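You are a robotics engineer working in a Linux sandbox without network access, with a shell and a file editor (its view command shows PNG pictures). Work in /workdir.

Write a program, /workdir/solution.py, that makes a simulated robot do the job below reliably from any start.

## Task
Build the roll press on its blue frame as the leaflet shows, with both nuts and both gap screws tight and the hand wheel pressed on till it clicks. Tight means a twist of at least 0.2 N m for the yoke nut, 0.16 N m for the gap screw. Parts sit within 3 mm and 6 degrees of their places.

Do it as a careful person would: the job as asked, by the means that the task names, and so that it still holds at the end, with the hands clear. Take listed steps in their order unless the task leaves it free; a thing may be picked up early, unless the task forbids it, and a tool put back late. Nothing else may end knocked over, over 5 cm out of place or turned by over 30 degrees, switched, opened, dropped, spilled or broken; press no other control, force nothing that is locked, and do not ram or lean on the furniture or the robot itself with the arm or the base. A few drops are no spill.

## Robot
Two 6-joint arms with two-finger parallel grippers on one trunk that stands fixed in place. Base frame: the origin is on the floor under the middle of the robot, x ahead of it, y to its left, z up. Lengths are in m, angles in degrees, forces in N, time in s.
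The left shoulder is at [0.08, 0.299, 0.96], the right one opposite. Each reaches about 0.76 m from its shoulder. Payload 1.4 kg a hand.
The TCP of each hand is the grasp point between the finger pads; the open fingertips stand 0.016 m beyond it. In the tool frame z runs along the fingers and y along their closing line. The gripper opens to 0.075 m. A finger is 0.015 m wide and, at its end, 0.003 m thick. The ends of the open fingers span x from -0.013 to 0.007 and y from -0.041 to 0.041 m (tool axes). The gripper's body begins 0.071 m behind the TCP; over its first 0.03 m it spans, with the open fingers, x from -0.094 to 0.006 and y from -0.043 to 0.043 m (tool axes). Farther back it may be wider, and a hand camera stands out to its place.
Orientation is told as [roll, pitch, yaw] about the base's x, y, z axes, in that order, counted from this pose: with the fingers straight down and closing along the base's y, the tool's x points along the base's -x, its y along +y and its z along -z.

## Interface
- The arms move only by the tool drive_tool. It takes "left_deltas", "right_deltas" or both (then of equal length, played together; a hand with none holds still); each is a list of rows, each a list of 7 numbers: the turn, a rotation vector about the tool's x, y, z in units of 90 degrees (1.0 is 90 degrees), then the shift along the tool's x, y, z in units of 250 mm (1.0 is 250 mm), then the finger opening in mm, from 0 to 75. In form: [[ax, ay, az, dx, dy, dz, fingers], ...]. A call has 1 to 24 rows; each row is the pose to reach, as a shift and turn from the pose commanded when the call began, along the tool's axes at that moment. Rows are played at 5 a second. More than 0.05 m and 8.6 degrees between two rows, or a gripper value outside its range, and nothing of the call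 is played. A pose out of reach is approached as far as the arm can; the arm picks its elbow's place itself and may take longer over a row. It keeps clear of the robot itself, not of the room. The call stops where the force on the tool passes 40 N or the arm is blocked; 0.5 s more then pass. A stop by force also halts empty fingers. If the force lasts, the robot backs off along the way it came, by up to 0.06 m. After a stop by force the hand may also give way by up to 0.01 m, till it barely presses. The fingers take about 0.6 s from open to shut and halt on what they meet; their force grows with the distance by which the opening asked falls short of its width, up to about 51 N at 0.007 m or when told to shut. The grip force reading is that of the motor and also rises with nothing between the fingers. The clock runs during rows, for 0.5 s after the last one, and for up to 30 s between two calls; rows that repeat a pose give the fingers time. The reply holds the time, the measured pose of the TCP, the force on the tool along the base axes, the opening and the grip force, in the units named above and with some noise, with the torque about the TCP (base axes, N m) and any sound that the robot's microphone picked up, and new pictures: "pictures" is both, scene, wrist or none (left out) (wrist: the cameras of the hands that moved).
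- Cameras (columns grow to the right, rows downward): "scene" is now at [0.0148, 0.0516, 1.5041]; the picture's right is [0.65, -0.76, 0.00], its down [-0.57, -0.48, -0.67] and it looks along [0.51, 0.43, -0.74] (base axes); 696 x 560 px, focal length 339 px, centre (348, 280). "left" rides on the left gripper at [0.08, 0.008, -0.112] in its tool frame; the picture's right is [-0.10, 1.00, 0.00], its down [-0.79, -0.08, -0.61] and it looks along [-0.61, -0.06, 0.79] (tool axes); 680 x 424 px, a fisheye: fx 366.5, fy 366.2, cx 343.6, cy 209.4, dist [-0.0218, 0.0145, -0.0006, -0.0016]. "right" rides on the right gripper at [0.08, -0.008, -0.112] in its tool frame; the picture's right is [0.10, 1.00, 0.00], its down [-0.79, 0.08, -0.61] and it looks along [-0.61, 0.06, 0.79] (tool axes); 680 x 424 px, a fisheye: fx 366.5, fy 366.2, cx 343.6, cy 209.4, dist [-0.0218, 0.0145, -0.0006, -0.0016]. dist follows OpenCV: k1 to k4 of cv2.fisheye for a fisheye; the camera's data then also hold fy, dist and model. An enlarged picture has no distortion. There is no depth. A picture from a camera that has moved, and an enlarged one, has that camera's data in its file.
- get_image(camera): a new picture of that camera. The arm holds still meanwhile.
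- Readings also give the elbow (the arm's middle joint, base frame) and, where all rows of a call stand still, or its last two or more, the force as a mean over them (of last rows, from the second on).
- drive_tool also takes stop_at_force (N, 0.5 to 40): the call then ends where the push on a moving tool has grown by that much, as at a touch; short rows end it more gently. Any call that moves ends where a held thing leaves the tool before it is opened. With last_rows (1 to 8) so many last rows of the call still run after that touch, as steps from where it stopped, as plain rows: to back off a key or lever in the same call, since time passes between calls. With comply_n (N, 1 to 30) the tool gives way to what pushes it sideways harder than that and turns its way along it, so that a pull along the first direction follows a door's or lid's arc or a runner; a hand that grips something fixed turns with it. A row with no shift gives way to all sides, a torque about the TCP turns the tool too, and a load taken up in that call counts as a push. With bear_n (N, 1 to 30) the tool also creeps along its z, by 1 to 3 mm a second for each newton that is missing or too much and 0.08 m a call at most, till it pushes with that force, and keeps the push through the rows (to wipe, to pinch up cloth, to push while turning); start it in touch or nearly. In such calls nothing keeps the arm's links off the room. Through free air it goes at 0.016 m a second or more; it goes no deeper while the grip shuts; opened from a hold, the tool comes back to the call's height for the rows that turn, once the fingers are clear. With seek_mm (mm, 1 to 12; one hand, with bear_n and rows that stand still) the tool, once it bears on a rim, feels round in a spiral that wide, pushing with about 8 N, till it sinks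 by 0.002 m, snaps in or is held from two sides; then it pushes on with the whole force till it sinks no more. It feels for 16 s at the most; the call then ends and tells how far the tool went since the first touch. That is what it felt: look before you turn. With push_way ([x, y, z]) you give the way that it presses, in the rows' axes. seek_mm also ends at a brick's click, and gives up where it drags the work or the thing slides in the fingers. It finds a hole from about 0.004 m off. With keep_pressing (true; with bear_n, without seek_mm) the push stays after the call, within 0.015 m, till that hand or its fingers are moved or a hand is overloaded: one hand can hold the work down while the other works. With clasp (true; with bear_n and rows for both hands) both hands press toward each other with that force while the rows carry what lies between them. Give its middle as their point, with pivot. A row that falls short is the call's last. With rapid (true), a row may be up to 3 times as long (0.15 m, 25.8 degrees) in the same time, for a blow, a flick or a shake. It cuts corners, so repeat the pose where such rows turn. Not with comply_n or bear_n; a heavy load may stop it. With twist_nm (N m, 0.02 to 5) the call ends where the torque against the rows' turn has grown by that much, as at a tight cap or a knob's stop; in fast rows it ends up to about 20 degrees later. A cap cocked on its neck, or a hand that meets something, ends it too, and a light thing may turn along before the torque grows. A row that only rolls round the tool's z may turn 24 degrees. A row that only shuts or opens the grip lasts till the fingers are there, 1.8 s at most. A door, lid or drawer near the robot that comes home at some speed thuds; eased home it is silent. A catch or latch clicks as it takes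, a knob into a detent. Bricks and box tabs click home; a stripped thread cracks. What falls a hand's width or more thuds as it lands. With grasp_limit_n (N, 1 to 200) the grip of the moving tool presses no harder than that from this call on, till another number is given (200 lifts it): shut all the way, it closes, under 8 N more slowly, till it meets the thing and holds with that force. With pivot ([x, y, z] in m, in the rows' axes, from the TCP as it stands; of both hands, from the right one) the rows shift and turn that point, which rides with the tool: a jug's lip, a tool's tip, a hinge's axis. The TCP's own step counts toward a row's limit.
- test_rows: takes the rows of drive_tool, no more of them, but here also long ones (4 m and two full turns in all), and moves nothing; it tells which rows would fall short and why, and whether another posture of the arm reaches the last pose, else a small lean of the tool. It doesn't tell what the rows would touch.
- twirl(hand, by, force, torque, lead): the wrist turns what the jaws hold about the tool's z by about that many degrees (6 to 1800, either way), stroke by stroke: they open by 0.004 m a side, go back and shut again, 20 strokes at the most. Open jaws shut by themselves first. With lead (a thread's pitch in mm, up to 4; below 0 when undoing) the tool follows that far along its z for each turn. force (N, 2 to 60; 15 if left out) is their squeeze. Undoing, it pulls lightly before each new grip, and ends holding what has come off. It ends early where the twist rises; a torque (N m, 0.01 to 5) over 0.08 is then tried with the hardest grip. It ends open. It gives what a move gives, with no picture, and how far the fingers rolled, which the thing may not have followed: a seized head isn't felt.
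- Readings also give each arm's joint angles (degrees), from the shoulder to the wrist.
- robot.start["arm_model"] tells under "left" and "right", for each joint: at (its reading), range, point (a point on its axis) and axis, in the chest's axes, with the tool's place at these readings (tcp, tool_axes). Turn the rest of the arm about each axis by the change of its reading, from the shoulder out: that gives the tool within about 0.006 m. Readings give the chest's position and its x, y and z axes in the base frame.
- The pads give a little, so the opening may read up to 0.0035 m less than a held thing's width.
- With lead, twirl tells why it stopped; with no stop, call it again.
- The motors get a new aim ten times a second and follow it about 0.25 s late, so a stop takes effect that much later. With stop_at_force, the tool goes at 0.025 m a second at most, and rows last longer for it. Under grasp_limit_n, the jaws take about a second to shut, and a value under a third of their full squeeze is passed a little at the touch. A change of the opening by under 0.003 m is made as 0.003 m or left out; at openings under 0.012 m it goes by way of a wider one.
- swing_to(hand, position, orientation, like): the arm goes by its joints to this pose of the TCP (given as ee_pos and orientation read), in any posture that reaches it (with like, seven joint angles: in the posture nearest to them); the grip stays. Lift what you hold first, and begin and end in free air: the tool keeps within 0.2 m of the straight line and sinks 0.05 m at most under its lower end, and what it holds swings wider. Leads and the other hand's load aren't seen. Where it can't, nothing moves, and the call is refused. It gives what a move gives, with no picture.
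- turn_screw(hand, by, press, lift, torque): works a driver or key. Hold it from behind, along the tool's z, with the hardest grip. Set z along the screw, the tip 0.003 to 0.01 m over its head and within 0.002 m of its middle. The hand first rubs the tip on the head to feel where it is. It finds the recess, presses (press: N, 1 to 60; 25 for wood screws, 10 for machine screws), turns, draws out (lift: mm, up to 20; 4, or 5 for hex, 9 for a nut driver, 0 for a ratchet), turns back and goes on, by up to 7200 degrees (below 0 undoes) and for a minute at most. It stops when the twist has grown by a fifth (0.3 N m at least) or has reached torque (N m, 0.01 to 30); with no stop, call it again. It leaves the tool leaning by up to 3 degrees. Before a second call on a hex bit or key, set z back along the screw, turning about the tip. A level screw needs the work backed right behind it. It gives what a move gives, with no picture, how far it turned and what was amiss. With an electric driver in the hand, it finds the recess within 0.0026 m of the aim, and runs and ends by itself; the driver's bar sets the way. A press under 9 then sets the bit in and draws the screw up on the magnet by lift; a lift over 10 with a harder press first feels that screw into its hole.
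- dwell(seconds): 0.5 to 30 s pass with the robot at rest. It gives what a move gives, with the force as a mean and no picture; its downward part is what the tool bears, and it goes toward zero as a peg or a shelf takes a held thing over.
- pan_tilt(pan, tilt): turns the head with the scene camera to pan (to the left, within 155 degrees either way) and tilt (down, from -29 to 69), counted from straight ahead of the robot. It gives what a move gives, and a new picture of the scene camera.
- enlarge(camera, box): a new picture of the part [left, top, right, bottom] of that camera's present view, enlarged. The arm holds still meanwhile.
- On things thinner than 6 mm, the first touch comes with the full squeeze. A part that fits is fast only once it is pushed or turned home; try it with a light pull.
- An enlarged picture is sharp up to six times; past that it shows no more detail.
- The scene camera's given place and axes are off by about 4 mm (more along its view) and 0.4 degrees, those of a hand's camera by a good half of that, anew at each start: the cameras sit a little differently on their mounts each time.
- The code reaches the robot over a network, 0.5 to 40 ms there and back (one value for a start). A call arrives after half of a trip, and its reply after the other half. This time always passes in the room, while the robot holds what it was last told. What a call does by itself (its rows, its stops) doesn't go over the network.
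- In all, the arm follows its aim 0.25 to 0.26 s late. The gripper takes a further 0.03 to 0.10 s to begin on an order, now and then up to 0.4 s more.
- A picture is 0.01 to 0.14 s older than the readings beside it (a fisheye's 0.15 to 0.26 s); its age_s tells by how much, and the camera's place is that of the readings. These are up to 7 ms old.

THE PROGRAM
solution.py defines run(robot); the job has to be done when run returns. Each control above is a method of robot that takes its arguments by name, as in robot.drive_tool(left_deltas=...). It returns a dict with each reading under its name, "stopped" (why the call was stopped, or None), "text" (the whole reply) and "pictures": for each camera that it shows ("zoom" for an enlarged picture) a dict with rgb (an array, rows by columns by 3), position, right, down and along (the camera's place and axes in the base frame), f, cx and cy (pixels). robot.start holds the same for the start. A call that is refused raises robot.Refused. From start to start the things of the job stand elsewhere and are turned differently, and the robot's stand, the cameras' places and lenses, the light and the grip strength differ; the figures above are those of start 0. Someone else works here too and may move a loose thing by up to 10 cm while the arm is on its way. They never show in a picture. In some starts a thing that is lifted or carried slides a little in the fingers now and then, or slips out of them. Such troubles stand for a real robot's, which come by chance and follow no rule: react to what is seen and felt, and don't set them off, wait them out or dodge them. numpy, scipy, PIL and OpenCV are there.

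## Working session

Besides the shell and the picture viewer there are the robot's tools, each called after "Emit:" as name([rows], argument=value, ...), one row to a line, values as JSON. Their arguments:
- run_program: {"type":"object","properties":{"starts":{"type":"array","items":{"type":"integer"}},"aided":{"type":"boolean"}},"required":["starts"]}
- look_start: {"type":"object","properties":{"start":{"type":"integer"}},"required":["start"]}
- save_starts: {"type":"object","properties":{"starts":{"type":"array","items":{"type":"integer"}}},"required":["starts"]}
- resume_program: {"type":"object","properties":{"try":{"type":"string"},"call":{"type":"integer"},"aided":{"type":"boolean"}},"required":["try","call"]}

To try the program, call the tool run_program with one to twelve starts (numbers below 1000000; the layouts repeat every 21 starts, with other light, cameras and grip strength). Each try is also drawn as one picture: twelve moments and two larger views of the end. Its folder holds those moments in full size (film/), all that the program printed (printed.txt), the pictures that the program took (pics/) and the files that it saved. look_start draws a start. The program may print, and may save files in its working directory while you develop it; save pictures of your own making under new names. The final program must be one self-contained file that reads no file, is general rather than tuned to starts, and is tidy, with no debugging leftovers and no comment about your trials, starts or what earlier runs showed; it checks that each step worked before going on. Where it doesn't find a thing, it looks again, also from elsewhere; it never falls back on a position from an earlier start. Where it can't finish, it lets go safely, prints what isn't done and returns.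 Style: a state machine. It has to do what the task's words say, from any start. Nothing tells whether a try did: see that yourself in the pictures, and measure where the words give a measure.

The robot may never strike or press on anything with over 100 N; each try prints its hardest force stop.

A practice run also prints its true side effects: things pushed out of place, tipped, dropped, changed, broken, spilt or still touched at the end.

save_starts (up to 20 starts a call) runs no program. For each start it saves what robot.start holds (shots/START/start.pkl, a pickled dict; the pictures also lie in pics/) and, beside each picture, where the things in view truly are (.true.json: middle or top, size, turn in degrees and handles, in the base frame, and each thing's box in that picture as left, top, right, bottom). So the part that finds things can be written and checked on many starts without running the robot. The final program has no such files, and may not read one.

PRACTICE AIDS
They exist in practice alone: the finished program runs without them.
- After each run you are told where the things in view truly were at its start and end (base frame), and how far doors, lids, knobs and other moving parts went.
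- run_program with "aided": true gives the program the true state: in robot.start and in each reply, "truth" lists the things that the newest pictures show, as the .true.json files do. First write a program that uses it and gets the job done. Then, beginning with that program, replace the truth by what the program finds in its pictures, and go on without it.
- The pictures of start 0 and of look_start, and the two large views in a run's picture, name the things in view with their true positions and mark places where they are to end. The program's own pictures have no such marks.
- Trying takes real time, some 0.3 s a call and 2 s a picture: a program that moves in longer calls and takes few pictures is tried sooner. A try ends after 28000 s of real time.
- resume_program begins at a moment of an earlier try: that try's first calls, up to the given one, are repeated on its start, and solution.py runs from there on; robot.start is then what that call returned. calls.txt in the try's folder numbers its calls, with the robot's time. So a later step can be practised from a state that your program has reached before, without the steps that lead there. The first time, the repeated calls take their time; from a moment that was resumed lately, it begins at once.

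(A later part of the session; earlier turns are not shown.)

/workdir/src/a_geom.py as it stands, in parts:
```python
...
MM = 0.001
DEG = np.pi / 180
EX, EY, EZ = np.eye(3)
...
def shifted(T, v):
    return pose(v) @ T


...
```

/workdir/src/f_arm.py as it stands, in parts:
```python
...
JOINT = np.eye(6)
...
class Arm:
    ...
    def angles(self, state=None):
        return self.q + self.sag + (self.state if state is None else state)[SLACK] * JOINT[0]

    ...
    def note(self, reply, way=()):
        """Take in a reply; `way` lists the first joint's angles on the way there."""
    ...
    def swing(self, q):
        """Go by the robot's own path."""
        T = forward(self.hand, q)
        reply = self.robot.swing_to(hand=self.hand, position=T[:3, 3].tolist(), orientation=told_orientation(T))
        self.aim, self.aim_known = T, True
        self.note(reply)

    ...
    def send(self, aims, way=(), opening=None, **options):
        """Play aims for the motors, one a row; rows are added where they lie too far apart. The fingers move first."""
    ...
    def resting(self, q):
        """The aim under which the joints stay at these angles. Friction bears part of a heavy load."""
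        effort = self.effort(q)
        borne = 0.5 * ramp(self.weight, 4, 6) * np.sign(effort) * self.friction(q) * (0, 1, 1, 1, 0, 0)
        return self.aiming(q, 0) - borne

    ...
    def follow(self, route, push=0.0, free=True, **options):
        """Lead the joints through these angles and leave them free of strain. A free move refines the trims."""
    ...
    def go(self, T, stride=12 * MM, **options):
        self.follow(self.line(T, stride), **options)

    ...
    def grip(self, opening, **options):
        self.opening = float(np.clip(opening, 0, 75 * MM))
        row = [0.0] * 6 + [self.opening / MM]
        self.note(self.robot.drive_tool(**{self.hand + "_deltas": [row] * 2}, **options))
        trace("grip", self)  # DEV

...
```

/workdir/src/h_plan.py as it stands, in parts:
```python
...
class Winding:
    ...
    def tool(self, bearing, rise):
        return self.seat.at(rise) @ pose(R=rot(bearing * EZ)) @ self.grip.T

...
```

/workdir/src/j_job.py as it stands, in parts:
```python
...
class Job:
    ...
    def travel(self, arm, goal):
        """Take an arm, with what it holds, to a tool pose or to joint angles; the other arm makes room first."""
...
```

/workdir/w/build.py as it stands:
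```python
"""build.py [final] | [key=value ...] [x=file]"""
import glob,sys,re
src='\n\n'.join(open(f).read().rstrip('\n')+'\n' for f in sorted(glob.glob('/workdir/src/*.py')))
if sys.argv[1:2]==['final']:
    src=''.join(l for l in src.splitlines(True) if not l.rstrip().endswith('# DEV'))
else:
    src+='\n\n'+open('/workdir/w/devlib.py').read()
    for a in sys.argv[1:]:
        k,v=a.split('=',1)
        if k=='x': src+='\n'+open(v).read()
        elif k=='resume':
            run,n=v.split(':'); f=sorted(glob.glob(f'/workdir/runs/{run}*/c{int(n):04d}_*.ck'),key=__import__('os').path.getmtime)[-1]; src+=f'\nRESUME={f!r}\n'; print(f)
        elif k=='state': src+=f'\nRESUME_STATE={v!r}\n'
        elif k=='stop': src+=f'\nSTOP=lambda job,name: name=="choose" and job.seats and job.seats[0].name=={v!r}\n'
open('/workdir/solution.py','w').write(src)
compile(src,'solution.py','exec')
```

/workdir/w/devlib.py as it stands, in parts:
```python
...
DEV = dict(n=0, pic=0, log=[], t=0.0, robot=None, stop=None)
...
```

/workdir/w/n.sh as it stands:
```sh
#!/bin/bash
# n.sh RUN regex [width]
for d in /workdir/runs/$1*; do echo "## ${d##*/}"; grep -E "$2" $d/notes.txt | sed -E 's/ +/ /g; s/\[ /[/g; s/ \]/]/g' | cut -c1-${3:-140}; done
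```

```bash
cd /workdir; export OMP_NUM_THREADS=1; cat w/k.py; for s in 203 204 207 209; do echo "## $s"; awk '/choose rear feed table/{f=1} /choose front feed/{f=0} f' runs/038_start$s/notes.txt | grep -E "plan|held|dive|check|TROUB|lowered|revised|STOP|poor" | sed -E 's/ +/ /g; s/\[ /[/g; s/ \]/]/g' | cut -c1-120 | head -24; done; python3 w/k.py 3 0.6 038_start202:705,718,721,723,724,725
```

```text
"""k.py cols scale RUN:n,n ...  -> draws kept fits (prior in red, fit in green)"""
exec(open('/workdir/w/dev.py').read())
cols,scale=int(sys.argv[1]),float(sys.argv[2]); ims=[]; names=[]
for a in sys.argv[3:]:
    run,ns=a.split(':')
    for n in ns.split(','):
        for f in sorted(glob.glob(f'/workdir/runs/{run}/k{int(n):04d}_*.pkl')):
            shape,T,info,v,bl,search,fit=loadkept(f)
            im=(255*(v.rgb/255)**.8).astype(np.uint8)[:,:,::-1].copy()
            for P,col in ((T,(0,0,255)),(fit.T,(0,255,0))):
                for q in seen_edges(shape,P,v,bl)[1]: cv2.circle(im,(int(q[0]*16),int(q[1]*16)),14,col,-1,cv2.LINE_AA,4)
            im=cv2.resize(im[::-1,::-1] if v.told[2,3]<1.4 else im,None,fx=scale*600/im.shape[0],fy=scale*600/im.shape[0],interpolation=cv2.INTER_AREA)
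            cv2.putText(im,f"{run[-3:]} {os.path.basename(f)[1:-4]} {fit.share:.2f}",(3,14),0,.5,(0,255,255),1); ims.append(im)
h=max(i.shape[0] for i in ims); w=max(i.shape[1] for i in ims)
ims=[cv2.copyMakeBorder(i,0,h-i.shape[0],0,w-i.shape[1],0) for i in ims]; ims+=[ims[0]*0]*(-len(ims)%cols)
cv2.imwrite('/workdir/w/m1.png',np.vstack([np.hstack(ims[i:i+cols]) for i in range(0,len(ims),cols)]))
## 203
[747 1434s] plan rear feed table spare (14.2, [('r', 28), ('l', 215)], 38) [0.64 0.02 -0.77] [0.64 0. -0.77] 0.0
[759 1456s] held 0.84 [1.05 0.91 -0.61 0.77 -1.17 0.02]
[764 1464s] plan rear feed table rear (8.7, [('l', 215)], 29) [0.77 0. -0.64] [0.77 0. -0.64] 4.286
[777 1493s] held 0.64 [0.22 -0.07 0.37 -0.11 -0.59 0.02]
[780 1497s] poor frame 0.022
[787 1503s] dive [-0.62 0.1 3.92 0.29 0.3 0.87] 5.677 [-2.6 1.29 1.8]
[787 1503s] lowered [-0.62 0.1 3.92 0.29 0.3 0.87] 4.286 [-2.6 1.29 1.8]
[792 1510s] check rear feed table 0.0 0 [0. 0. 0. 0. 0. 0.] 0.0 0.0
[795 1519s] check rear feed table 0.92 59 [-0.02 -0.17 -0.03 0.25 -0.04 -0.] 0.86 0.21
## 204
[757 1450s] plan rear feed table spare (13.9, [('r', 25), ('l', 216)], 30) [0.37 -0.21 -0.91] [0.42 0. -0.91] 0.0
[769 1472s] held 0.55 [-0.59 -0.9 -2.35 -0.41 0.77 -0.23]
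[773 1478s] plan rear feed table rear (9.5, [('l', 216)], 34) [0.78 0. -0.63] [0.78 0. -0.63] 6.429
[790 1512s] held 0.88 [0.01 0.18 0.61 -0.12 -0.02 0.14]
[803 1527s] poor frame 0.298
[804 1527s] poor frame 0.072
[804 1527s] TROUBLE the hand camera does not find the frame
[808 1536s] held 0.73 [2.11 -0.53 -0.6 -0.2 -1.35 -0.21]
[814 1545s] plan rear feed table rear (9.7, [('l', 215)], 38) [0.77 0. -0.64] [0.77 0. -0.64] 4.286
[827 1563s] held 0.63 [0. 0.41 -0.06 -0.07 -0.18 -0.27]
[838 1576s] poor frame 0.012
[839 1576s] poor frame 0.013
[839 1576s] TROUBLE the hand camera does not find the frame
[843 1585s] held 0.74 [1.05 -0.31 -0.36 -0.13 -1.1 -0.28]
[849 1594s] plan rear feed table rear (11.0, [('l', 216)], 40) [0.78 0. -0.63] [0.78 0. -0.63] 6.429
[862 1614s] held 0.56 [0.26 -0.12 -0.09 0.13 -0.08 0.47]
[877 1630s] poor frame 0.014
[878 1630s] dive [0.84 0.16 8.58 0.08 -0.21 0.44] 1.017 [-4.2 2.11 -0.2]
[880 1632s] held 0.0 [0. 0. 0. 0. 0. 0.]
[881 1632s] held 0.07 [-30.94 0.31 15.31 0.3 33.65 -0.08]
[889 1639s] dive [0.18 -0.26 5.36 0.22 0.4 0.4] 4.236 [-0.3 1. -1.2]
[889 1639s] lowered [0.18 -0.26 5.36 0.22 0.4 0.4] 6.429 [-0.3 1. -1.2]
[894 1646s] check rear feed table 0.0 0 [0. 0. 0. 0. 0. 0.] 0.0 0.0
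[897 1656s] check rear feed table 0.92 59 [-0.02 0.14 0.04 -0.1 -0.05 -0.06] 0.85 0.23
## 207
[887 1662s] plan rear feed table rear (10.2, [('r', 216)], 21) [0.78 -0.02 -0.63] [0.78 0. -0.63] 6.429
[899 1685s] poor frame 0.196
[901 1685s] held 0.73 [-0.29 1.01 0.13 0.71 -0.58 -0.06]
[942 1732s] TROUBLE the rear feed table cannot be lined up
[945 1742s] STOPPED drive_tool stopped in row 12 (right hand): the held thing left the tool; the commanded pose is now t
[945 1742s] TROUBLE a part slipped out of the fingers
[955 1748s] plan rear feed table spare (13.4, [('r', 12), ('l', 214)], 41) [0.48 0.05 -0.88] [-0.17 0.62 -0.77] 0.0
[971 1778s] held 0.83 [-0.54 0.18 0.36 -0.16 0.64 0.44]
[976 1786s] plan rear feed table rear (8.1, [('l', 214)], 37) [0.2 -0.73 -0.66] [0.75 0. -0.66] 3.214
[992 1819s] held 0.89 [-0.09 0.17 0.01 0.21 0.58 0.28]
[1005 1833s] dive [-0.27 0.14 8.07 -0.05 -0.06 -0.16] 1.535 [-1.01 1.3 -0.2]
[1007 1835s] held 0.0 [0. 0. 0. 0. 0. 0.]
[1008 1835s] held 0.13 [27.44 -0.86 15.19 -0.3 -31.25 -0.16]
[1011 1837s] poor frame 0.043
[1012 1837s] poor frame 0.173
[1012 1837s] TROUBLE the hand camera does not find the frame
[1015 1845s] held 0.76 [-0.43 -0.08 -0.3 -0.01 1.13 -0.05]
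[1020 1853s] plan rear feed table rear (8.2, [('l', 215)], 24) [0.77 0. -0.64] [0.77 0. -0.64] 4.286
[1029 1869s] poor frame 0.228
[1033 1871s] held 0.9 [0.35 -0.24 -0.15 -0.42 -0.16 0.08]
[1044 1883s] dive [0.24 -0.06 2.7 -0.1 0.76 0.1] 6.9 [0.51 -1.4 -0.2]
[1044 1883s] lowered [0.24 -0.06 2.7 -0.1 0.76 0.1] 4.286 [0.51 -1.4 -0.2]
[1049 1890s] check rear feed table 0.0 0 [0. 0. 0. 0. 0. 0.] 0.0 0.0
[1052 1900s] check rear feed table 0.92 59 [-0.06 -0.07 -0.31 0.09 -0.09 0.02] 0.85 0.21
## 209
[742 1449s] plan rear feed table spare (15.1, [('r', 64), ('l', 214)], 44) [0.76 -0.11 -0.64] [0. 0.77 -0.64] 0.0
[748 1460s] TROUBLE the feed table is not where it was seen
[758 1470s] plan rear feed table spare (15.5, [('r', 31), ('l', 214)], 44) [0.81 -0.12 -0.57] [0. 0.82 -0.57] 0.0
[779 1511s] held 0.73 [0.51 -0.53 -0.54 -0.6 -1.65 -0.37]
[783 1517s] plan rear feed table rear (8.2, [('l', 214)], 34) [-0. -0.75 -0.66] [0.75 0. -0.66] 3.214
[798 1553s] poor frame 0.196
[800 1553s] held 0.62 [-0.64 -0.08 0.04 -0.21 0.82 0.39]
[810 1566s] poor frame 0.031
[811 1566s] poor frame 0.034
[811 1566s] TROUBLE the hand camera does not find the frame
[815 1577s] held 0.74 [0.2 -0.03 -0.03 -0.04 0.34 0.3]
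[819 1583s] plan rear feed table rear (8.2, [('l', 215)], 26) [-0. -0.77 -0.64] [0.77 0. -0.64] 4.286
[831 1601s] held 0.84 [-0.8 0.23 -0.2 0.24 0.7 0.31]
[843 1614s] dive [0. 0.25 3.62 -0.05 0.16 0.13] 5.979 [-2.4 0.1 -1.4]
[843 1614s] lowered [0. 0.25 3.62 -0.05 0.16 0.13] 4.286 [-2.4 0.1 -1.4]
[848 1621s] check rear feed table 0.0 0 [0. 0. 0. 0. 0. 0.] 0.0 0.0
[851 1631s] check rear feed table 0.92 60 [-0.01 0.17 0.09 -0.31 -0.02 0.15] 0.86 0.24
```

View /workdir/w/m1.png

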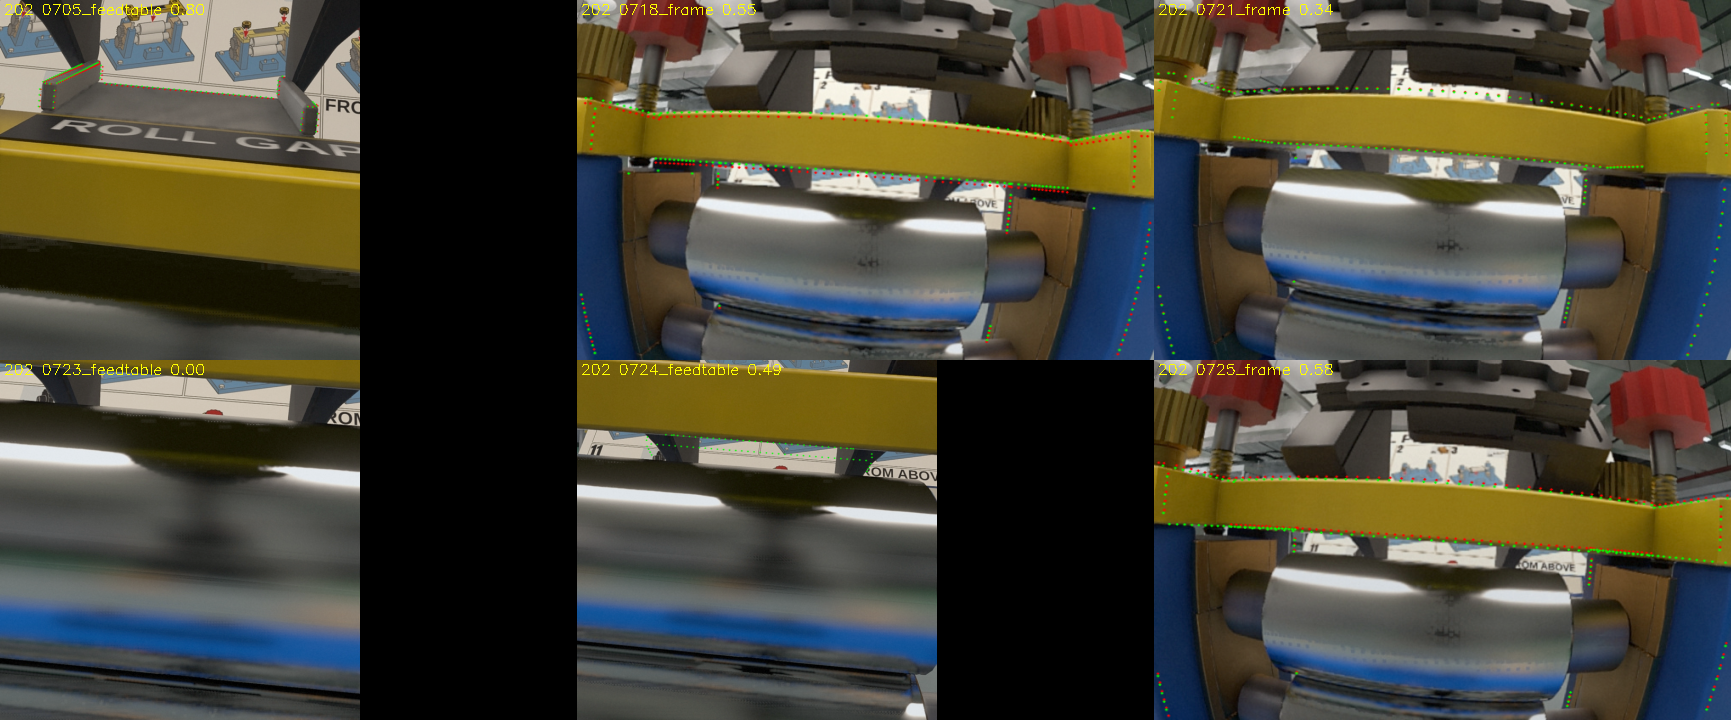

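```bash
cd /workdir; export OMP_NUM_THREADS=1; sed -n 1,255p src/d_vision.py; python3 w/k.py 3 0.6 038_start204:803,838,877 038_start207:1011 038_start209:810 038_start203:780
```

```text
# ---------------------------------------------------------------- pictures

class View:
    """A picture with its camera; `T` is the camera's pose in whatever frame the caller works in."""

    def __init__(self, picture, T=None):
        self.rgb = np.ascontiguousarray(picture["rgb"])
        axes = np.array([picture[k] for k in ("right", "down", "along")], float).T
        self.told = pose(picture["position"], Rotation.from_matrix(axes).as_matrix())
        self.T = self.told if T is None else T
        self.f = np.array([picture["f"], picture.get("fy", picture["f"])], float)
        self.centre = np.array([picture["cx"], picture["cy"]], float) - 0.5
        self.dist = picture.get("dist")
        self.extent = np.array(self.rgb.shape[1::-1])
        self.cache = {}

    def at(self, T):
        other = View.__new__(View)
        other.__dict__.update(self.__dict__, T=T)
        return other

    def project(self, P):
        C = apply(inv(self.T), P)
        if self.dist is None:
            return C[..., :2] / np.maximum(C[..., 2:], 1e-3) * self.f + self.centre
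        r = np.maximum(np.linalg.norm(C[..., :2], axis=-1, keepdims=True), 1e-9)
        a = np.arctan2(r, C[..., 2:])
        bent = a * np.polyval(np.r_[np.asarray(self.dist)[::-1], 1], np.minimum(a, 1.4) ** 2)
        return C[..., :2] / r * bent * self.f + self.centre

    def rays(self, uv):
        xy = (np.asarray(uv, float) - self.centre) / self.f
        if self.dist is None:
            return unit(np.concatenate([xy, np.ones_like(xy[..., :1])], -1)) @ self.T[:3, :3].T
        bent = np.maximum(np.linalg.norm(xy, axis=-1, keepdims=True), 1e-9)
        a = bent
        for _ in range(5):
            a = bent / np.polyval(np.r_[np.asarray(self.dist)[::-1], 1], a ** 2)
        return np.concatenate([xy / bent * np.sin(a), np.cos(a)], -1) @ self.T[:3, :3].T

    def on_level(self, uv, z):
        d = self.rays(uv)
        return self.T[:3, 3] + d * (z - self.T[2, 3]) / np.minimum(d[..., 2:], -1e-3)

    def inside(self, uv, margin=0):
        return ((uv >= margin) & (uv <= self.extent - 1 - margin)).all(-1)

    def smooth(self, blur):
        if blur not in self.cache:
            self.cache[blur] = cv2.GaussianBlur(self.rgb.astype(np.float32), (0, 0), blur)
        return self.cache[blur]


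def sample(image, uv):
    flat = uv.reshape(len(uv), -1, 2).astype(np.float32)
    values = cv2.remap(image, flat, None, cv2.INTER_LINEAR, borderMode=cv2.BORDER_REPLICATE)
    return values.reshape(uv.shape[:-1] + image.shape[2:])


def ramp(x, low, high):
    return np.clip((x - low) / (high - low), 0, 1)


def likeness(rgb, colour):
    """How much each pixel looks like the named material, from 0 to 1."""
    r, g, b = np.moveaxis(rgb, -1, 0)
    total = r + g + b + 20
    if colour == "blue":
        return ramp((b - 0.65 * r - 0.35 * g) / total, 0.09, 0.17)
    if colour == "bronze":
        return ramp((r - b) / total, 0.09, 0.17) * ramp(g / (r + 5), 0.33, 0.43)
    if colour == "yellow":
        return ramp((g - b) / total, 0.13, 0.23) * ramp((r - g) / total, -0.04, 0.0)
    if colour == "red":
        return ramp((r - 1.7 * g) / total, 0.03, 0.13) * ramp((g - b) / total, 0.14, 0.09)
    if colour == "green":
        return ramp((g - 0.75 * r - 0.25 * b) / total, 0.05, 0.1) * ramp((g - b) / total, -0.01, 0.02)
    grey = ramp((np.maximum(np.maximum(r, g), b) - np.minimum(np.minimum(r, g), b)) / total, 0.16, 0.1)
    if colour == "grey":
        return grey
    if colour == "white":
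        return grey * ramp(total, 200, 300)
    if colour == "black":
        return grey * ramp(total, 300, 200)
    return np.ones_like(total)


MODEL_ERROR = 0.15 * MM  # how far the shapes may be from the real things


class Fit:
    """A fitted pose with its information matrix and the share of the outline that the pictures confirm."""

    def __init__(self, T, info, share=0.0, merit=0.0, count=0):
        self.T, self.info, self.share, self.merit, self.count = T, info, share, merit, count


def seen_edges(shape, T, view, blockers):
    """The shape's outline in a picture: points, pixels, outward normals, colours, contour flags."""
    eye = view.T[:3, 3]
    P, along, side, colour, contour, index = shape.outline(apply(inv(T), eye))
    world = apply(T, P)
    uv = view.project(world)
    tangent = view.project(apply(T, P + 1e-4 * along)) - uv
    across = view.project(apply(T, P + 1e-4 * side)) - uv
    keep = view.inside(uv, 4) & (np.linalg.norm(tangent, axis=1) > 0.25 * np.linalg.norm(across, axis=1))
    for other, place, grow in blockers:
        if keep.any():
            back = inv(place)
            keep[keep] = ~other.hides(apply(back, eye), apply(back, world[keep]), grow)
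    normal = unit(tangent[:, ::-1] * [1, -1])
    normal *= np.sign((normal * across).sum(1))[:, None]
    return P[keep], uv[keep], normal[keep], colour[keep], contour[keep], index[keep]


def edge_strength(view, uv, normal, colour, contour, reach):
    """The strength of a fitting edge at steps along each normal, and those steps in pixels."""
    pitch = max(0.5, reach / 12)
    steps = np.arange(-np.ceil(reach / pitch) - 4, np.ceil(reach / pitch) + 5) * pitch
    lanes = np.array([-1.5, 0, 1.5])[:, None, None] * max(1, pitch) * (normal[:, ::-1] * [1, -1])[:, None, None, :]
    where = uv[:, None, None, :] + lanes + steps[:, None] * normal[:, None, None, :]
    profile = sample(view.smooth(0.7 if pitch < 1 else 1.5), where).mean(1)
    change = profile[:, 2:] - profile[:, :-2]
    grey = change.mean(-1, keepdims=True)
    level = profile[:, 1:-1].mean(-1) + 40
    strength = np.sqrt(3 * grey[..., 0] ** 2 + 4 * ((change - grey) ** 2).sum(-1)) / level / min(2 * pitch, 2.0)
    for c in np.unique(colour):
        rows = colour == c
        like = likeness(profile[rows], COLOURS[c])
        strength[rows, 3:-3] *= 0.1 + 0.9 * cv2.blur(like, (3, 1))[:, :-8]
    return strength[:, 3:-3], steps[4:-4]


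def nearest_edges(view, uv, normal, colour, contour, reach):
    """For each point the offset of the likeliest edge along its normal, and a weight for it."""
    strength, steps = edge_strength(view, uv, normal, colour, contour, reach)
    mid = strength[:, 1:-1]
    peak = (mid >= strength[:, :-2]) & (mid > strength[:, 2:])
    merit = np.sqrt(mid) * peak * np.exp(-0.5 * (steps[1:-1] / (0.6 * reach)) ** 2)
    k = merit.argmax(1)
    rows = np.arange(len(k))
    a, b, c = (strength[rows, k + i] for i in range(3))
    offset = steps[k + 1] + (steps[1] - steps[0]) * np.clip(0.5 * (a - c) / np.minimum(a - 2 * b + c, -1e-9), -0.5, 0.5)
    weight = ramp(b, 0.03, 0.16) * peak[rows, k] * np.where(contour, 1.0, 0.25)
    return offset, weight


def pixel_slopes(view, T, P, normal):
    """How the points move along their normals with a step of the pose."""
    uv = view.project(apply(T, P))
    J = np.stack([((view.project(apply(T, P + 1e-5 * e)) - uv) * normal).sum(1) * 1e5 for e in np.eye(3)], 1)
    return np.hstack([J, np.cross(P, J)])


def spread(shift_mm, turn_deg):
    """An information matrix from standard deviations."""
    return np.diag(np.r_[np.broadcast_to(shift_mm, 3) * MM, np.broadcast_to(turn_deg, 3) * DEG] ** -2.0)


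def fit_pose(shape, T0, info0, views, blockers=(), reach=8.0, start=None):
    """Lay the shape's outline on the edges in the views, with the prior pose T0; reach is in pixels."""
    T = T0 if start is None else start
    reaches = [r for r in (32, 20, 13, 8, 5) if r < 0.8 * reach]
    for r in [reach] + reaches + [3.0, 2.5]:
        found = []
        for view in views:
            P, uv, normal, colour, contour, _ = seen_edges(shape, T, view, blockers)
            if len(P):
                offset, weight = nearest_edges(view, uv, normal, colour, contour, r)
                rough = np.hypot(1, MODEL_ERROR * view.f[0] / np.linalg.norm(apply(T, P) - view.T[:3, 3], axis=1))
                found.append((pixel_slopes(view, T, P, normal), offset, weight, contour, rough))
        if not found:
            return Fit(T0, info0)
        J, offset, weight, contour, rough = (np.concatenate(x) for x in zip(*found))
        scale = np.maximum(0.6 * rough, r / 5)
        prior = pose_step(T0, T)
        d = np.zeros(6)
        for k in (2.5, 1.8, 1.3, 1.0, 1.0):
            w = weight / (1 + ((offset - J @ d) / (k * scale)) ** 2) ** 2 / (3 * scale) ** 2
            info = info0 + J.T @ (J * w[:, None])
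            d = np.linalg.solve(info, J.T @ (w * offset) - info0 @ prior)
        T = step_pose(T, d)
    agree = np.minimum(weight * np.where(contour, 1, 4) * 1.5, 1) / (1 + ((offset - J @ d) / rough) ** 4)
    share = agree[contour].sum() / (contour.sum() + 5)
    return Fit(T, info, share, agree.sum() / (len(agree) + 10), int(agree[contour].sum()))


def coarse_maps(view, pitch):
    """The picture shrunk by `pitch`: its colours, and the direction and strength of its edges."""
    if ("coarse", pitch) not in view.cache:
        small = cv2.resize(view.smooth(0.7), None, fx=1 / pitch, fy=1 / pitch, interpolation=cv2.INTER_AREA)
        level = cv2.blur(small.mean(-1), (3, 3))[..., None] + 40
        gx, gy = (cv2.Sobel(small, cv2.CV_32F, i, 1 - i) / level for i in (1, 0))
        doubled = cv2.GaussianBlur(np.dstack([(gx * gx - gy * gy).sum(-1), 2 * (gx * gy).sum(-1)]), (0, 0), 0.7)
        doubled /= np.linalg.norm(doubled, axis=-1, keepdims=True) + 0.15
        colours = np.dstack([likeness(small, colour) for colour in COLOURS])
        view.cache["coarse", pitch] = colours, doubled
    return view.cache["coarse", pitch]


def best_slide(view, things, blockers, reach, pitch, points=90):
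    """The shift of the picture, in pixels, that lays the outlines of (shape, pose) best on its edges."""
    found = [seen_edges(shape, T, view, blockers) for shape, T in things]
    uv, normal, colour, contour = (np.concatenate([f[i] for f in found]) for i in (1, 2, 3, 4))
    if contour.sum() < 12:
        return np.zeros(2), 0.0
    pick = np.flatnonzero(contour)
    pick = pick[np.linspace(0, len(pick) - 1, min(points, len(pick))).astype(int)]
    pitch = max(1.0, round(2 * pitch) / 2)
    uv, normal, colour = (uv[pick] + 0.5) / pitch - 0.5, normal[pick], colour[pick, None]
    colours, doubled = coarse_maps(view, pitch)
    steps = np.arange(-int(reach / pitch), int(reach / pitch) + 1)
    grid = np.stack(np.meshgrid(steps, steps), -1).reshape(-1, 2)

    def cells(offset):
        at = np.rint(uv + offset * normal).astype(int)[:, None] + grid
        return np.clip(at[..., 1], 0, len(colours) - 1), np.clip(at[..., 0], 0, colours.shape[1] - 1)

    wanted = np.c_[normal[:, 0] ** 2 - normal[:, 1] ** 2, 2 * normal[:, 0] * normal[:, 1]]
    edge = np.maximum((doubled[cells(0)] * wanted[:, None]).sum(-1), 0)
    inner, outer = (colours[cells(offset) + (colour,)] for offset in (-1.5, 2))
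    merit = ((0.25 + 0.75 * inner) * edge * 0.7 + 0.3 * inner * (1 - outer)).mean(0)
    merit *= 1 - 0.05 * (grid ** 2).sum(1) / max(1, steps[-1] ** 2)
    return grid[merit.argmax()] * pitch, float(merit.max())


def slid(view, T, shift):
    """The pose T swung about the camera so that it appears shifted by so many pixels."""
    at = np.clip(view.project(T[:3, 3]), 0, view.extent)
    return turned(T, view.T[:3, 3], np.cross(view.rays(at), view.rays(at + shift)))


def search_pose(shape, T, info, view, blockers, search=0.0, guesses=()):
    """Fit a shape that may lie up to `search` metres beside the pose T, and nearer or farther as the prior allows.
    The guesses are steps from the best fit to poses that look much like it."""
    def worth(fit):
        step = pose_step(T, fit.T)
        return fit.merit - 0.004 * step @ info @ step

    ray = apply(T, shape.middle) - view.T[:3, 3]
    scale = view.f[0] / norm(ray)
    fits = [fit_pose(shape, T, info, [view], blockers, 2 * MM * scale)]
    if search > 0:
        along = T[:3, :3].T @ unit(ray)
        step = 1.2 * MM * norm(ray) / shape.size
        count = int(np.clip(2.5 * np.sqrt(along @ np.linalg.inv(info)[:3, :3] @ along) / step, 0, 2) + 0.5)
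        pitch = max(search / 16, 0.5 * MM) * scale
        for depth in np.arange(-count, count + 1) * step:
            start = shifted(T, depth * unit(ray))
            start = slid(view, start, best_slide(view, [(shape, start)], blockers, search * scale, pitch)[0])
            fits.append(fit_pose(shape, T, info, [view], blockers, max(3 * pitch, 0.05 * shape.size * scale), start))
    fit = max(fits, key=worth)
    fit = max([fit] + [fit_pose(shape, T, info, [view], blockers, 2 * MM * scale, fit.T @ guess) for guess in guesses], key=worth)
    replay(shape, T, info, view, blockers, search, fit)  # DEV
    return fit
```

View /workdir/w/m1.png

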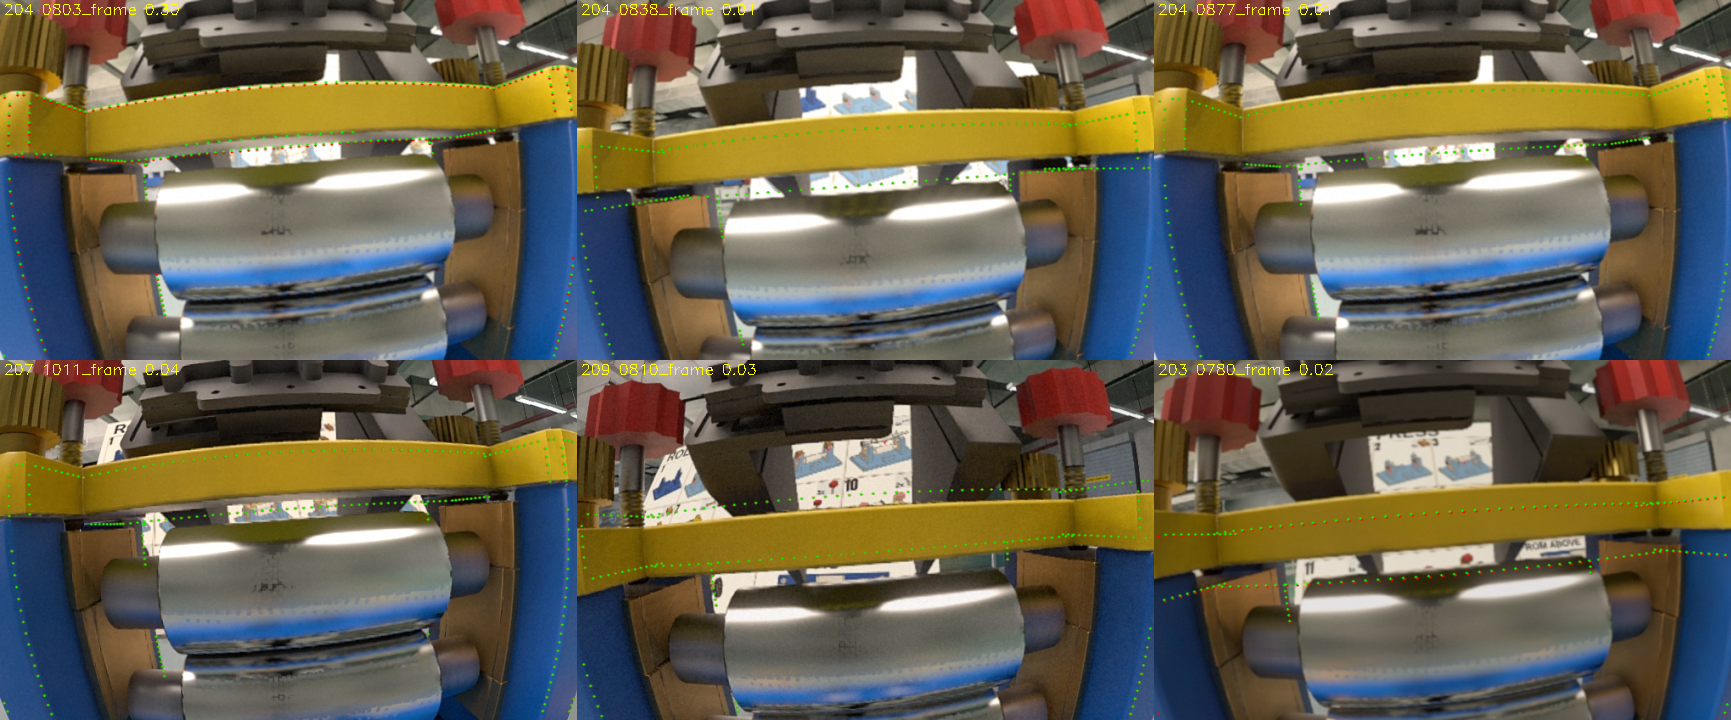

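```bash
cd /workdir; f(){ awk -v a=$2 -v b=$3 '{n=substr($1,2)+0} n>=a&&n<=b' runs/038_start$1/notes.txt | sed -E 's/ +/ /g; s/\[ /[/g; s/ \]/]/g' | cut -c1-110; echo; }; f 204 825 839; f 204 860 890; f 209 797 811;  f 203 776 787; f 207 897 942
```

```text
[826 1563s] locate 0.7 [-0.83 -1.94 -0.92 0.08 -0.04 -0.2] chi 2.1
[827 1563s] held 0.63 [0. 0.41 -0.06 -0.07 -0.18 -0.27]
[833 1571s] settled 6 3.67 [2.29 -1.38 5.94 1.39 -1.1 0.62]
[833 1571s] == insert rear feed table
[836 1574s] locate 0.49 [0.02 0.36 -2.75 -0.03 -0.11 -0.01] chi 11.8
[837 1576s] settled 1 0.67 [-0.39 0.43 -1.16 0.17 0.53 -0.32]
[838 1576s] poor frame 0.012
[839 1576s] poor frame 0.013
[839 1576s] TROUBLE the hand camera does not find the frame
[839 1576s] == recover rear feed table
[839 1576s] == put_back rear feed table

[861 1614s] locate 0.73 [-0.83 -2.83 -0.42 0.09 -0.04 -0.25] chi 3.0
[862 1614s] held 0.56 [0.26 -0.12 -0.09 0.13 -0.08 0.47]
[868 1621s] settled 6 1.14 [0.11 -0.14 -1.44 1.99 -0.71 0.44]
[868 1621s] == insert rear feed table
[870 1623s] locate 0.34 [0.18 0.99 1.79 -0.1 0.07 0.02] chi 6.7
[874 1628s] settled 4 0.57 [-0.26 0.14 -0.22 0.36 0.79 -0.24]
[875 1628s] locate 0.55 [0.09 -0.02 -0.63 0. -0.05 0.] chi 1.7
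[877 1630s] poor frame 0.014
[878 1630s] locate 0.32 [0.01 -0.01 0. -0. -0. 0.] chi 0.0
[878 1630s] dive [0.84 0.16 8.58 0.08 -0.21 0.44] 1.017 [-4.2 2.11 -0.2]
[880 1632s] held 0.0 [0. 0. 0. 0. 0. 0.]
[881 1632s] held 0.07 [-30.94 0.31 15.31 0.3 33.65 -0.08]
[882 1632s] locate 0.36 [0.18 0.07 -0.16 0. -0.04 0.] chi 0.3
[886 1637s] settled 4 0.83 [-0.65 0.32 -0.63 0.01 0.3 -0.17]
[887 1637s] locate 0.58 [-0.15 0.02 -0.69 -0.03 0.02 -0.01] chi 2.6
[889 1639s] locate 0.3 [-0.1 -0.06 -0.06 -0.01 -0.02 -0.01] chi 0.1
[889 1639s] dive [0.18 -0.26 5.36 0.22 0.4 0.4] 4.236 [-0.3 1. -1.2]
[889 1639s] == lower rear feed table
[889 1639s] lowered [0.18 -0.26 5.36 0.22 0.4 0.4] 6.429 [-0.3 1. -1.2]
[889 1639s] == release rear feed table

[798 1553s] poor frame 0.196
[799 1553s] locate 0.75 [-0.68 -2.28 -0.01 -0.12 -0.01 -0.03] chi 1.4
[800 1553s] held 0.62 [-0.64 -0.08 0.04 -0.21 0.82 0.39]
[806 1562s] settled 6 1.73 [1.21 -0.55 0.73 0.78 0.23 0.52]
[806 1562s] == insert rear feed table
[808 1564s] locate 0.56 [-0.19 0.52 2.94 -0.08 0.15 -0.03] chi 17.6
[809 1566s] settled 1 0.53 [0.02 0.33 -0.57 0.16 0.44 -0.07]
[810 1566s] poor frame 0.031
[811 1566s] poor frame 0.034
[811 1566s] TROUBLE the hand camera does not find the frame
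[811 1566s] == recover rear feed table
[811 1566s] == put_back rear feed table

[776 1493s] locate 0.47 [-0.88 -0.46 -0.49 0.01 -0.03 -0.08] chi 0.5
[777 1493s] held 0.64 [0.22 -0.07 0.37 -0.11 -0.59 0.02]
[778 1495s] settled 1 0.8 [0.1 -0.33 -1.56 1.18 0.01 0.27]
[778 1495s] == insert rear feed table
[780 1497s] poor frame 0.022
[781 1497s] locate 0.66 [0.84 0.96 -0.65 -0.06 -0.05 0.06] chi 1.5
[784 1501s] settled 3 0.45 [0.06 -0.11 -0.27 -0.06 0.38 -0.62]
[785 1501s] locate 0.68 [-0.12 0.22 1.33 -0.02 -0.05 -0.04] chi 10.6
[787 1503s] locate 0.34 [0.04 0. -0.11 0. -0.01 0.01] chi 0.1
[787 1503s] dive [-0.62 0.1 3.92 0.29 0.3 0.87] 5.677 [-2.6 1.29 1.8]
[787 1503s] == lower rear feed table
[787 1503s] lowered [-0.62 0.1 3.92 0.29 0.3 0.87] 4.286 [-2.6 1.29 1.8]
[787 1503s] == release rear feed table

[899 1685s] poor frame 0.196
[900 1685s] locate 0.26 [-0.3 0.22 -1.79 0.1 -0.04 -0.02] chi 2.3
[901 1685s] held 0.73 [-0.29 1.01 0.13 0.71 -0.58 -0.06]
[907 1693s] settled 6 1.08 [-0.11 -0.02 -0.78 0.97 1.84 0.46]
[907 1693s] == insert rear feed table
[910 1696s] locate 0.63 [-0.98 0.69 2.27 0.02 0.16 0.05] chi 10.4
[917 1705s] settled 6 2.02 [-0.24 -0.06 3.7 0.2 -0.06 -0.05]
[919 1706s] locate 0.4 [0.22 0.97 -0.15 -0.03 0.02 0.01] chi 1.3
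[925 1714s] settled 6 2.71 [0.48 0.09 6.21 -0.04 -0.29 0.07]
[928 1716s] locate 0.39 [-0.12 0.34 1.26 0.01 0.06 0.] chi 3.4
[934 1724s] settled 6 3.08 [-2.34 -1.59 -8.28 -0.7 1.1 -0.49]
[935 1724s] locate 0.69 [-0.14 0.23 -0.48 0.04 -0.01 -0.02] chi 0.7
[942 1732s] settled 6 4.12 [-2.28 -1.61 -11.95 -0.46 0.1 -0.02]
[942 1732s] TROUBLE the rear feed table cannot be lined up
[942 1732s] == recover rear feed table
[942 1732s] == put_back rear feed table
```

```bash
cd /workdir; cat w/t50.py; sed -n 1,60p runs/038_start204/calls.txt | head -5; awk '$1+0>=834 && $1+0<=839' runs/038_start204/calls.txt | cut -c1-200
```

```text
exec(open('/workdir/w/dev.py').read())
L=pickle.load(open(f'/workdir/runs/{sys.argv[1]}/log.pkl','rb'))
a,b=int(sys.argv[2]),int(sys.argv[3])
for e in L:
    if a<=e['n']<=b and e['tag']=='follow':
        r=e['route']; 
        print(e['n'],len(r),'want',((r[-1]-r[0])/DEG).round(2),'got',((e['angles']-r[0])/DEG).round(2),'F',e['wrench'][:3].round(0))
    if e['n']==a and e['tag']=='follow': print('q',e['q']/DEG, 'trims',e['trims']/DEG)
1 2.2 s swing_to
2 4.0 s swing_to
3 5.1 s pan_tilt
4 5.1 s enlarge
5 5.6 s enlarge
834 1573.0 s drive_tool
835 1574.2 s drive_tool
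836 1574.3 s get_image
837 1576.0 s drive_tool
838 1576.0 s get_image
839 1576.5 s get_image
```

```bash
cd /workdir; export OMP_NUM_THREADS=1; python3 w/t50.py 038_start204 828 837 | sed -E 's/ +/ /g; s/\[ /[/g; s/ \]/]/g'; python3 w/t50.py 038_start207 902 942 | sed -E 's/ +/ /g; s/\[ /[/g; s/ \]/]/g' | head -32
```

```text
828 2 want [0. 0. 1.56 0. -1.61 0.65] got [0. -0.07 0.49 0.19 -1.56 0.69] F [2. -1. -1.]
q [30.05 70.02 29.16 34.55 111.22 20.52] trims [[-0.14 -0.04 -0.15 0.02 0.1 -0.02]
 [-0.03 -0.35 -0.2 0.29 0.21 0.36]]
829 2 want [0. 0. 0.97 0. 0. 0.19] got [0. 0.01 0.73 0.02 0.02 0.08] F [1. -1. -1.]
830 2 want [0. 0. 0.22 0. 0. 0.15] got [0. -0.1 1.79 -0.22 0.01 0.11] F [-1. 0. -2.]
831 2 want [0. 0. -1.31 0. 0. 0.] got [-0. -0.01 -0.16 0.06 -0.02 -0.02] F [-1. 0. -2.]
832 2 want [0. 0. -1.2 0. 0. 0.] got [-0. -0.13 0.17 -0.4 0. -0.02] F [1. -1. -0.]
833 2 want [0. 0. -0.88 0. 0. 0.] got [-0. 0.12 -0.37 0.11 -0.04 0.02] F [-0. 0. -1.]
834 4 want [0.65 1.47 3.68 -5.54 2.14 -0.38] got [0.72 2.19 3.54 -5.68 2.47 -0.17] F [-1. 1. -2.]
835 2 want [0. -0.41 0. 0. 0. 0.] got [0. -0.85 1.45 -0.61 0.04 0.03] F [3. -1. -0.]
837 2 want [0. 0.13 0. -0.98 0. -0.19] got [-0. 0.02 -0. -1.02 0. -0.05] F [1. -1. -1.]
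902 2 want [0. 0. 0.56 0. 1.68 -1.17] got [-0. -0.29 0.9 -0.52 1.3 -1.17] F [-4. -1. -1.]
q [34.41 67.39 36.39 25.98 118.78 20.43] trims [[-0. -0.24 -0.39 -0.63 0.11 -0.04]
 [-0.22 -0.3 0.12 0.11 -0.51 -0.15]]
903 2 want [0. 0. 0.34 0. 0.42 0.] got [-0. 0.1 0.01 -0.17 0.48 0.04] F [1. 1. -1.]
904 2 want [0. 0. 0. 0.46 0. 0.08] got [-0. -0.07 -0.19 0.82 -0.04 0.03] F [-2. -0. -1.]
905 2 want [0. 0. 0. -0.12 0. 0.] got [0. 0.15 -0.15 -0.17 -0.01 0.01] F [3. 2. -1.]
906 2 want [0. 0.15 0. 0. 0. 0.] got [-0. -0.18 0.53 -0.37 -0.03 -0.04] F [-3. -2. -1.]
907 2 want [0. 0. 0. 0. 0. -0.11] got [0. -0.02 -0.02 0.01 0.05 -0.08] F [-3. -2. -1.]
909 4 want [-0.63 2.92 0.97 -2.61 -2.04 0.65] got [-0.55 3.03 -1.38 -1.59 -2.5 0.63] F [-3. -2. -1.]
912 2 want [0. 0.72 0.6 0. 0.45 0.] got [-0. 2.09 -1.42 1.07 0.47 -0.03] F [1. 2. -1.]
913 2 want [0. -0.75 0.61 0. 0. 0.] got [-0. -0.2 -0.01 0.29 -0.01 -0.] F [-2. -2. -2.]
914 2 want [0. -0.37 0.22 0. 0. 0.] got [0. -0.02 -1.01 0.72 0. 0.03] F [0. 0. -1.]
915 2 want [0. 0. 0.29 0. 0. 0.] got [-0. -0.14 1.13 -0.91 -0.2 0.19] F [-2. -2. -2.]
916 2 want [0. -0.34 0.4 0. 0.29 0.] got [-0. -0.53 1.1 0.03 0.22 0.07] F [1. 0. -1.]
917 2 want [0. 0. -0.26 -0.39 0. -0.25] got [0. 0.12 0.38 -1.24 0.01 -0.3] F [2. 1. -1.]
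918 2 want [0. -0.34 0. 0. 0. 0.] got [0. -0.23 0.13 -0.05 -0.04 -0.08] F [3. 1. -1.]
920 2 want [0. -0.32 0.28 0. 0. 0.53] got [0. -0.35 -0.77 0.31 0.07 0.48] F [-2. -2. -0.]
921 2 want [0. 0.21 0.64 0. 0. 0.19] got [-0. 0.25 -0.43 0.48 -0.06 0.29] F [0. 1. -1.]
922 2 want [0. 0.26 0.4 0. 0. -0.21] got [-0. 0.12 1.38 -0.34 -0.02 -0.29] F [-2. -1. -1.]
923 2 want [0. 0. -0.56 0. 0. 0.] got [0. -0.01 -1.84 0.28 0.03 0.01] F [3. 1. 0.]
924 2 want [0. 0.13 0.92 0. 0. 0.] got [-0. 0.74 1.15 -0.62 -0.12 0.07] F [3. 2. 0.]
925 2 want [0. -0.73 0. 0.44 0. -0.31] got [0. -0.1 0.01 0.1 -0.01 -0.17] F [5. 3. -0.]
927 2 want [0. -0.57 0. 0. 0. 0.] got [-0. -1.68 2.44 -1.08 0.03 0.03] F [2. 2. -1.]
929 2 want [0. 0. -0.39 0. 0. 0.09] got [0. -0.03 0.06 -0.16 -0.02 0.07] F [2. 1. 0.]
930 2 want [0. 0. -0.28 0. 0. 0.] got [-0. 0.05 -0.14 0.07 -0.01 -0.07] F [3. 2. 0.]
931 2 want [0. 0. -0.25 0. 0. 0.] got [0. -0.16 -1.44 0.22 -0. -0.03] F [2. 2. -0.]
932 2 want [0. 0.27 0.89 0. 0. 0.] got [-0.01 0.05 2.58 -1.27 0.08 0.01] F [1. 1. -1.]
933 2 want [0. -0.54 0. 0. -0.1 0.] got [0. -0.47 -0.27 0.12 -0.66 0.02] F [2. 2. -1.]
934 2 want [0. 0. 0. 0. 0.34 -0.56] got [0. -0.25 -0.95 0.55 0.31 -0.61] F [-2. -3. -1.]
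936 2 want [0. 0.66 0.23 0. 0. 0.09] got [-0. -0.04 -0.29 0.49 -0.09 0.2] F [-3. -3. -1.]
937 2 want [0. 0.92 0. 0. 0.31 0.4] got [-0. 1.82 -0.89 0.63 0.19 0.31] F [-0. -1. -1.]
938 2 want [0. -0.5 0. 0. 0. -0.2] got [0. -0.29 -1.87 0.71 0.01 -0.3] F [-3. -2. -1.]
```

```bash
cd /workdir; export OMP_NUM_THREADS=1; cat > w/x53.py <<'E'
def EXPERIMENT(job):
    arm = job.winding.arm
    arm.grip(40 * MM)
    arm.go(shifted(arm.tool(), 40 * MM * EZ))
    q = np.array([30, 52, 32, 35, 111, 20]) * DEG
    job.travel(arm, q)
    note("at", arm.tool()[:3, 3] / MM)
    for how in ("swing", "drive", "swing", "drive1"):
        arm.follow([q - 2 * DEG * JOINT[2], q]); q0 = arm.angles(); aim = arm.resting(q0); out = []
        for i in range(10):
            a = aim + (1 if i % 2 else -1) * 1.0 * DEG * JOINT[0]
            t = DEV["t"]
            if how == "swing": arm.swing(a)
            elif how == "drive": arm.send([a] * 3)
            else: arm.send([a])
            out.append((arm.angles() - q0) / DEG)
        note(how, round(DEV["t"] - t, 1), "\n", np.array(out).T[:4])
E
python3 w/build.py resume=038_start206:375 x=w/x53.py
```

```text
/workdir/runs/038_start206/c0375_wind.ck
```

Emit:
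resume_program(try="038_start206", call=375)

```text
start 206: the program ran to its end; ended at 675 s after 50 calls; force stops 0; side effects: none; picture: runs/042_start206/film.png
truly, at the start (base frame, m): lower roll middle [0.429, 0.308, 0.771], turned 25.0 degrees; long-ended upper roll middle [0.499, 0.329, 0.771], turned 25.0 degrees; press yoke middle [0.665, 0.284, 0.746], turned -110.0 degrees; half bearing middle [0.51, 0.167, 0.749], turned -108.0 degrees; double bearing middle [0.499, -0.119, 0.757], turned -117.0 degrees; half bearing middle [0.425, -0.198, 0.749], turned -106.0 degrees; feed table middle [0.677, -0.176, 0.758], turned -109.0 degrees; half bearing middle [0.476, -0.049, 0.749], turned -59.0 degrees; double bearing middle [0.404, -0.11, 0.757], turned -69.0 degrees; half bearing middle [0.455, -0.259, 0.749], turned -67.0 degrees; feed table middle [0.645, -0.344, 0.758], turned -83.0 degrees; yoke nut middle [0.511, -0.268, 0.749], turned -108.0 degrees; gap screw middle [0.567, -0.302, 0.77], turned -91.0 degrees; yoke nut middle [0.465, -0.312, 0.749], turned -79.0 degrees; gap screw middle [0.567, -0.362, 0.77], turned -91.0 degrees; hand wheel middle [0.554, -0.181, 0.776], turned -4.0 degrees
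truly, at the end (base frame, m): lower roll middle [0.59, 0.015, 0.79], turned -180.0 degrees; long-ended upper roll middle [0.591, 0.004, 0.824], turned 0.0 degrees; press yoke middle [0.591, 0.009, 0.852], turned -90.0 degrees; half bearing middle [0.59, 0.076, 0.781], turned -90.0 degrees; double bearing middle [0.59, 0.076, 0.807], turned -90.0 degrees; half bearing middle [0.59, 0.076, 0.833], turned -90.0 degrees; feed table middle [0.677, -0.176, 0.758], turned -109.0 degrees; half bearing middle [0.59, -0.056, 0.833], turned -90.0 degrees; feed table middle [0.645, -0.344, 0.758], turned -83.0 degrees; yoke nut middle [0.511, -0.268, 0.749], turned -108.0 degrees; gap screw middle [0.567, -0.302, 0.77], turned -91.0 degrees; yoke nut middle [0.564, 0.076, 0.874], turned -74.0 degrees; gap screw middle [0.567, -0.362, 0.77], turned -91.0 degrees; hand wheel middle [0.554, -0.181, 0.776], turned -4.0 degrees; leaflet middle [0.883, 0.073, 0.873], turned -98.0 degrees; wheel holder middle [0.556, -0.19, 0.75], turned -93.0 degrees
```

```bash
cd /workdir; w/n.sh 042 '.' 120 | head -50
```

```text
## 042_start206
[379 632s] at [45.26 -0.24 320.81]
[390 641s] swing 0.8 
 [[-0.37 0.16 -0.47 0.2 -0.34 0.24 -0.36 0.2 -0.42 0.22]
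 [0.07 0.02 -0.02 0.05 0.08 -0.09 0.21 -0.17 0.21 -0.01]
 [-0.15 -0.11 -0. -0.14 -0.2 0.08 -0.45 0.2 -0.48 -0.03]
 [0.06 0.08 0.02 0.07 0.13 -0.02 0.25 -0.04 0.23 0.07]]
[402 655s] drive 1.1 
 [[-0.4 0.48 -0.9 0.48 -0.95 0.62 -0.98 0.54 -0.94 0.69]
 [-0.17 -0.29 -0.11 -0.31 0.31 0.03 -0.03 -0.37 -0.2 -0.28]
 [0.35 0.67 0.4 0.72 -0.51 0.02 0.14 0.79 0.47 0.59]
 [-0.16 -0.23 -0.14 -0.24 0.37 0.12 0.02 -0.22 -0.13 -0.21]]
[413 664s] swing 0.7 
 [[-0.22 0.15 -0.38 0.23 -0.36 0.38 -0.37 0.3 -0.43 0.2]
 [0.06 -0.28 -0.15 -0.14 -0.11 -0.04 0.12 -0.01 0.07 -0.25]
 [-0.09 0.54 0.32 0.31 0.2 0.08 -0.21 -0.03 -0.12 0.44]
 [0.04 -0.25 -0.15 -0.21 -0.07 -0.03 0.08 -0.01 0.01 -0.23]]
[425 675s] drive1 0.7 
 [[-0.33 0.38 -0.3 0.15 -0.4 0.29 -0.51 0.15 -0.44 0.23]
 [0.87 0.16 0.05 -0.53 -0.34 -0.18 -0.09 -0.42 -0.22 -0.31]
 [-1.72 -0.33 -0.11 1.17 0.85 0.5 0.39 0.97 0.66 0.67]
 [0.79 0.1 0.02 -0.53 -0.42 -0.21 -0.2 -0.42 -0.35 -0.3]]
```

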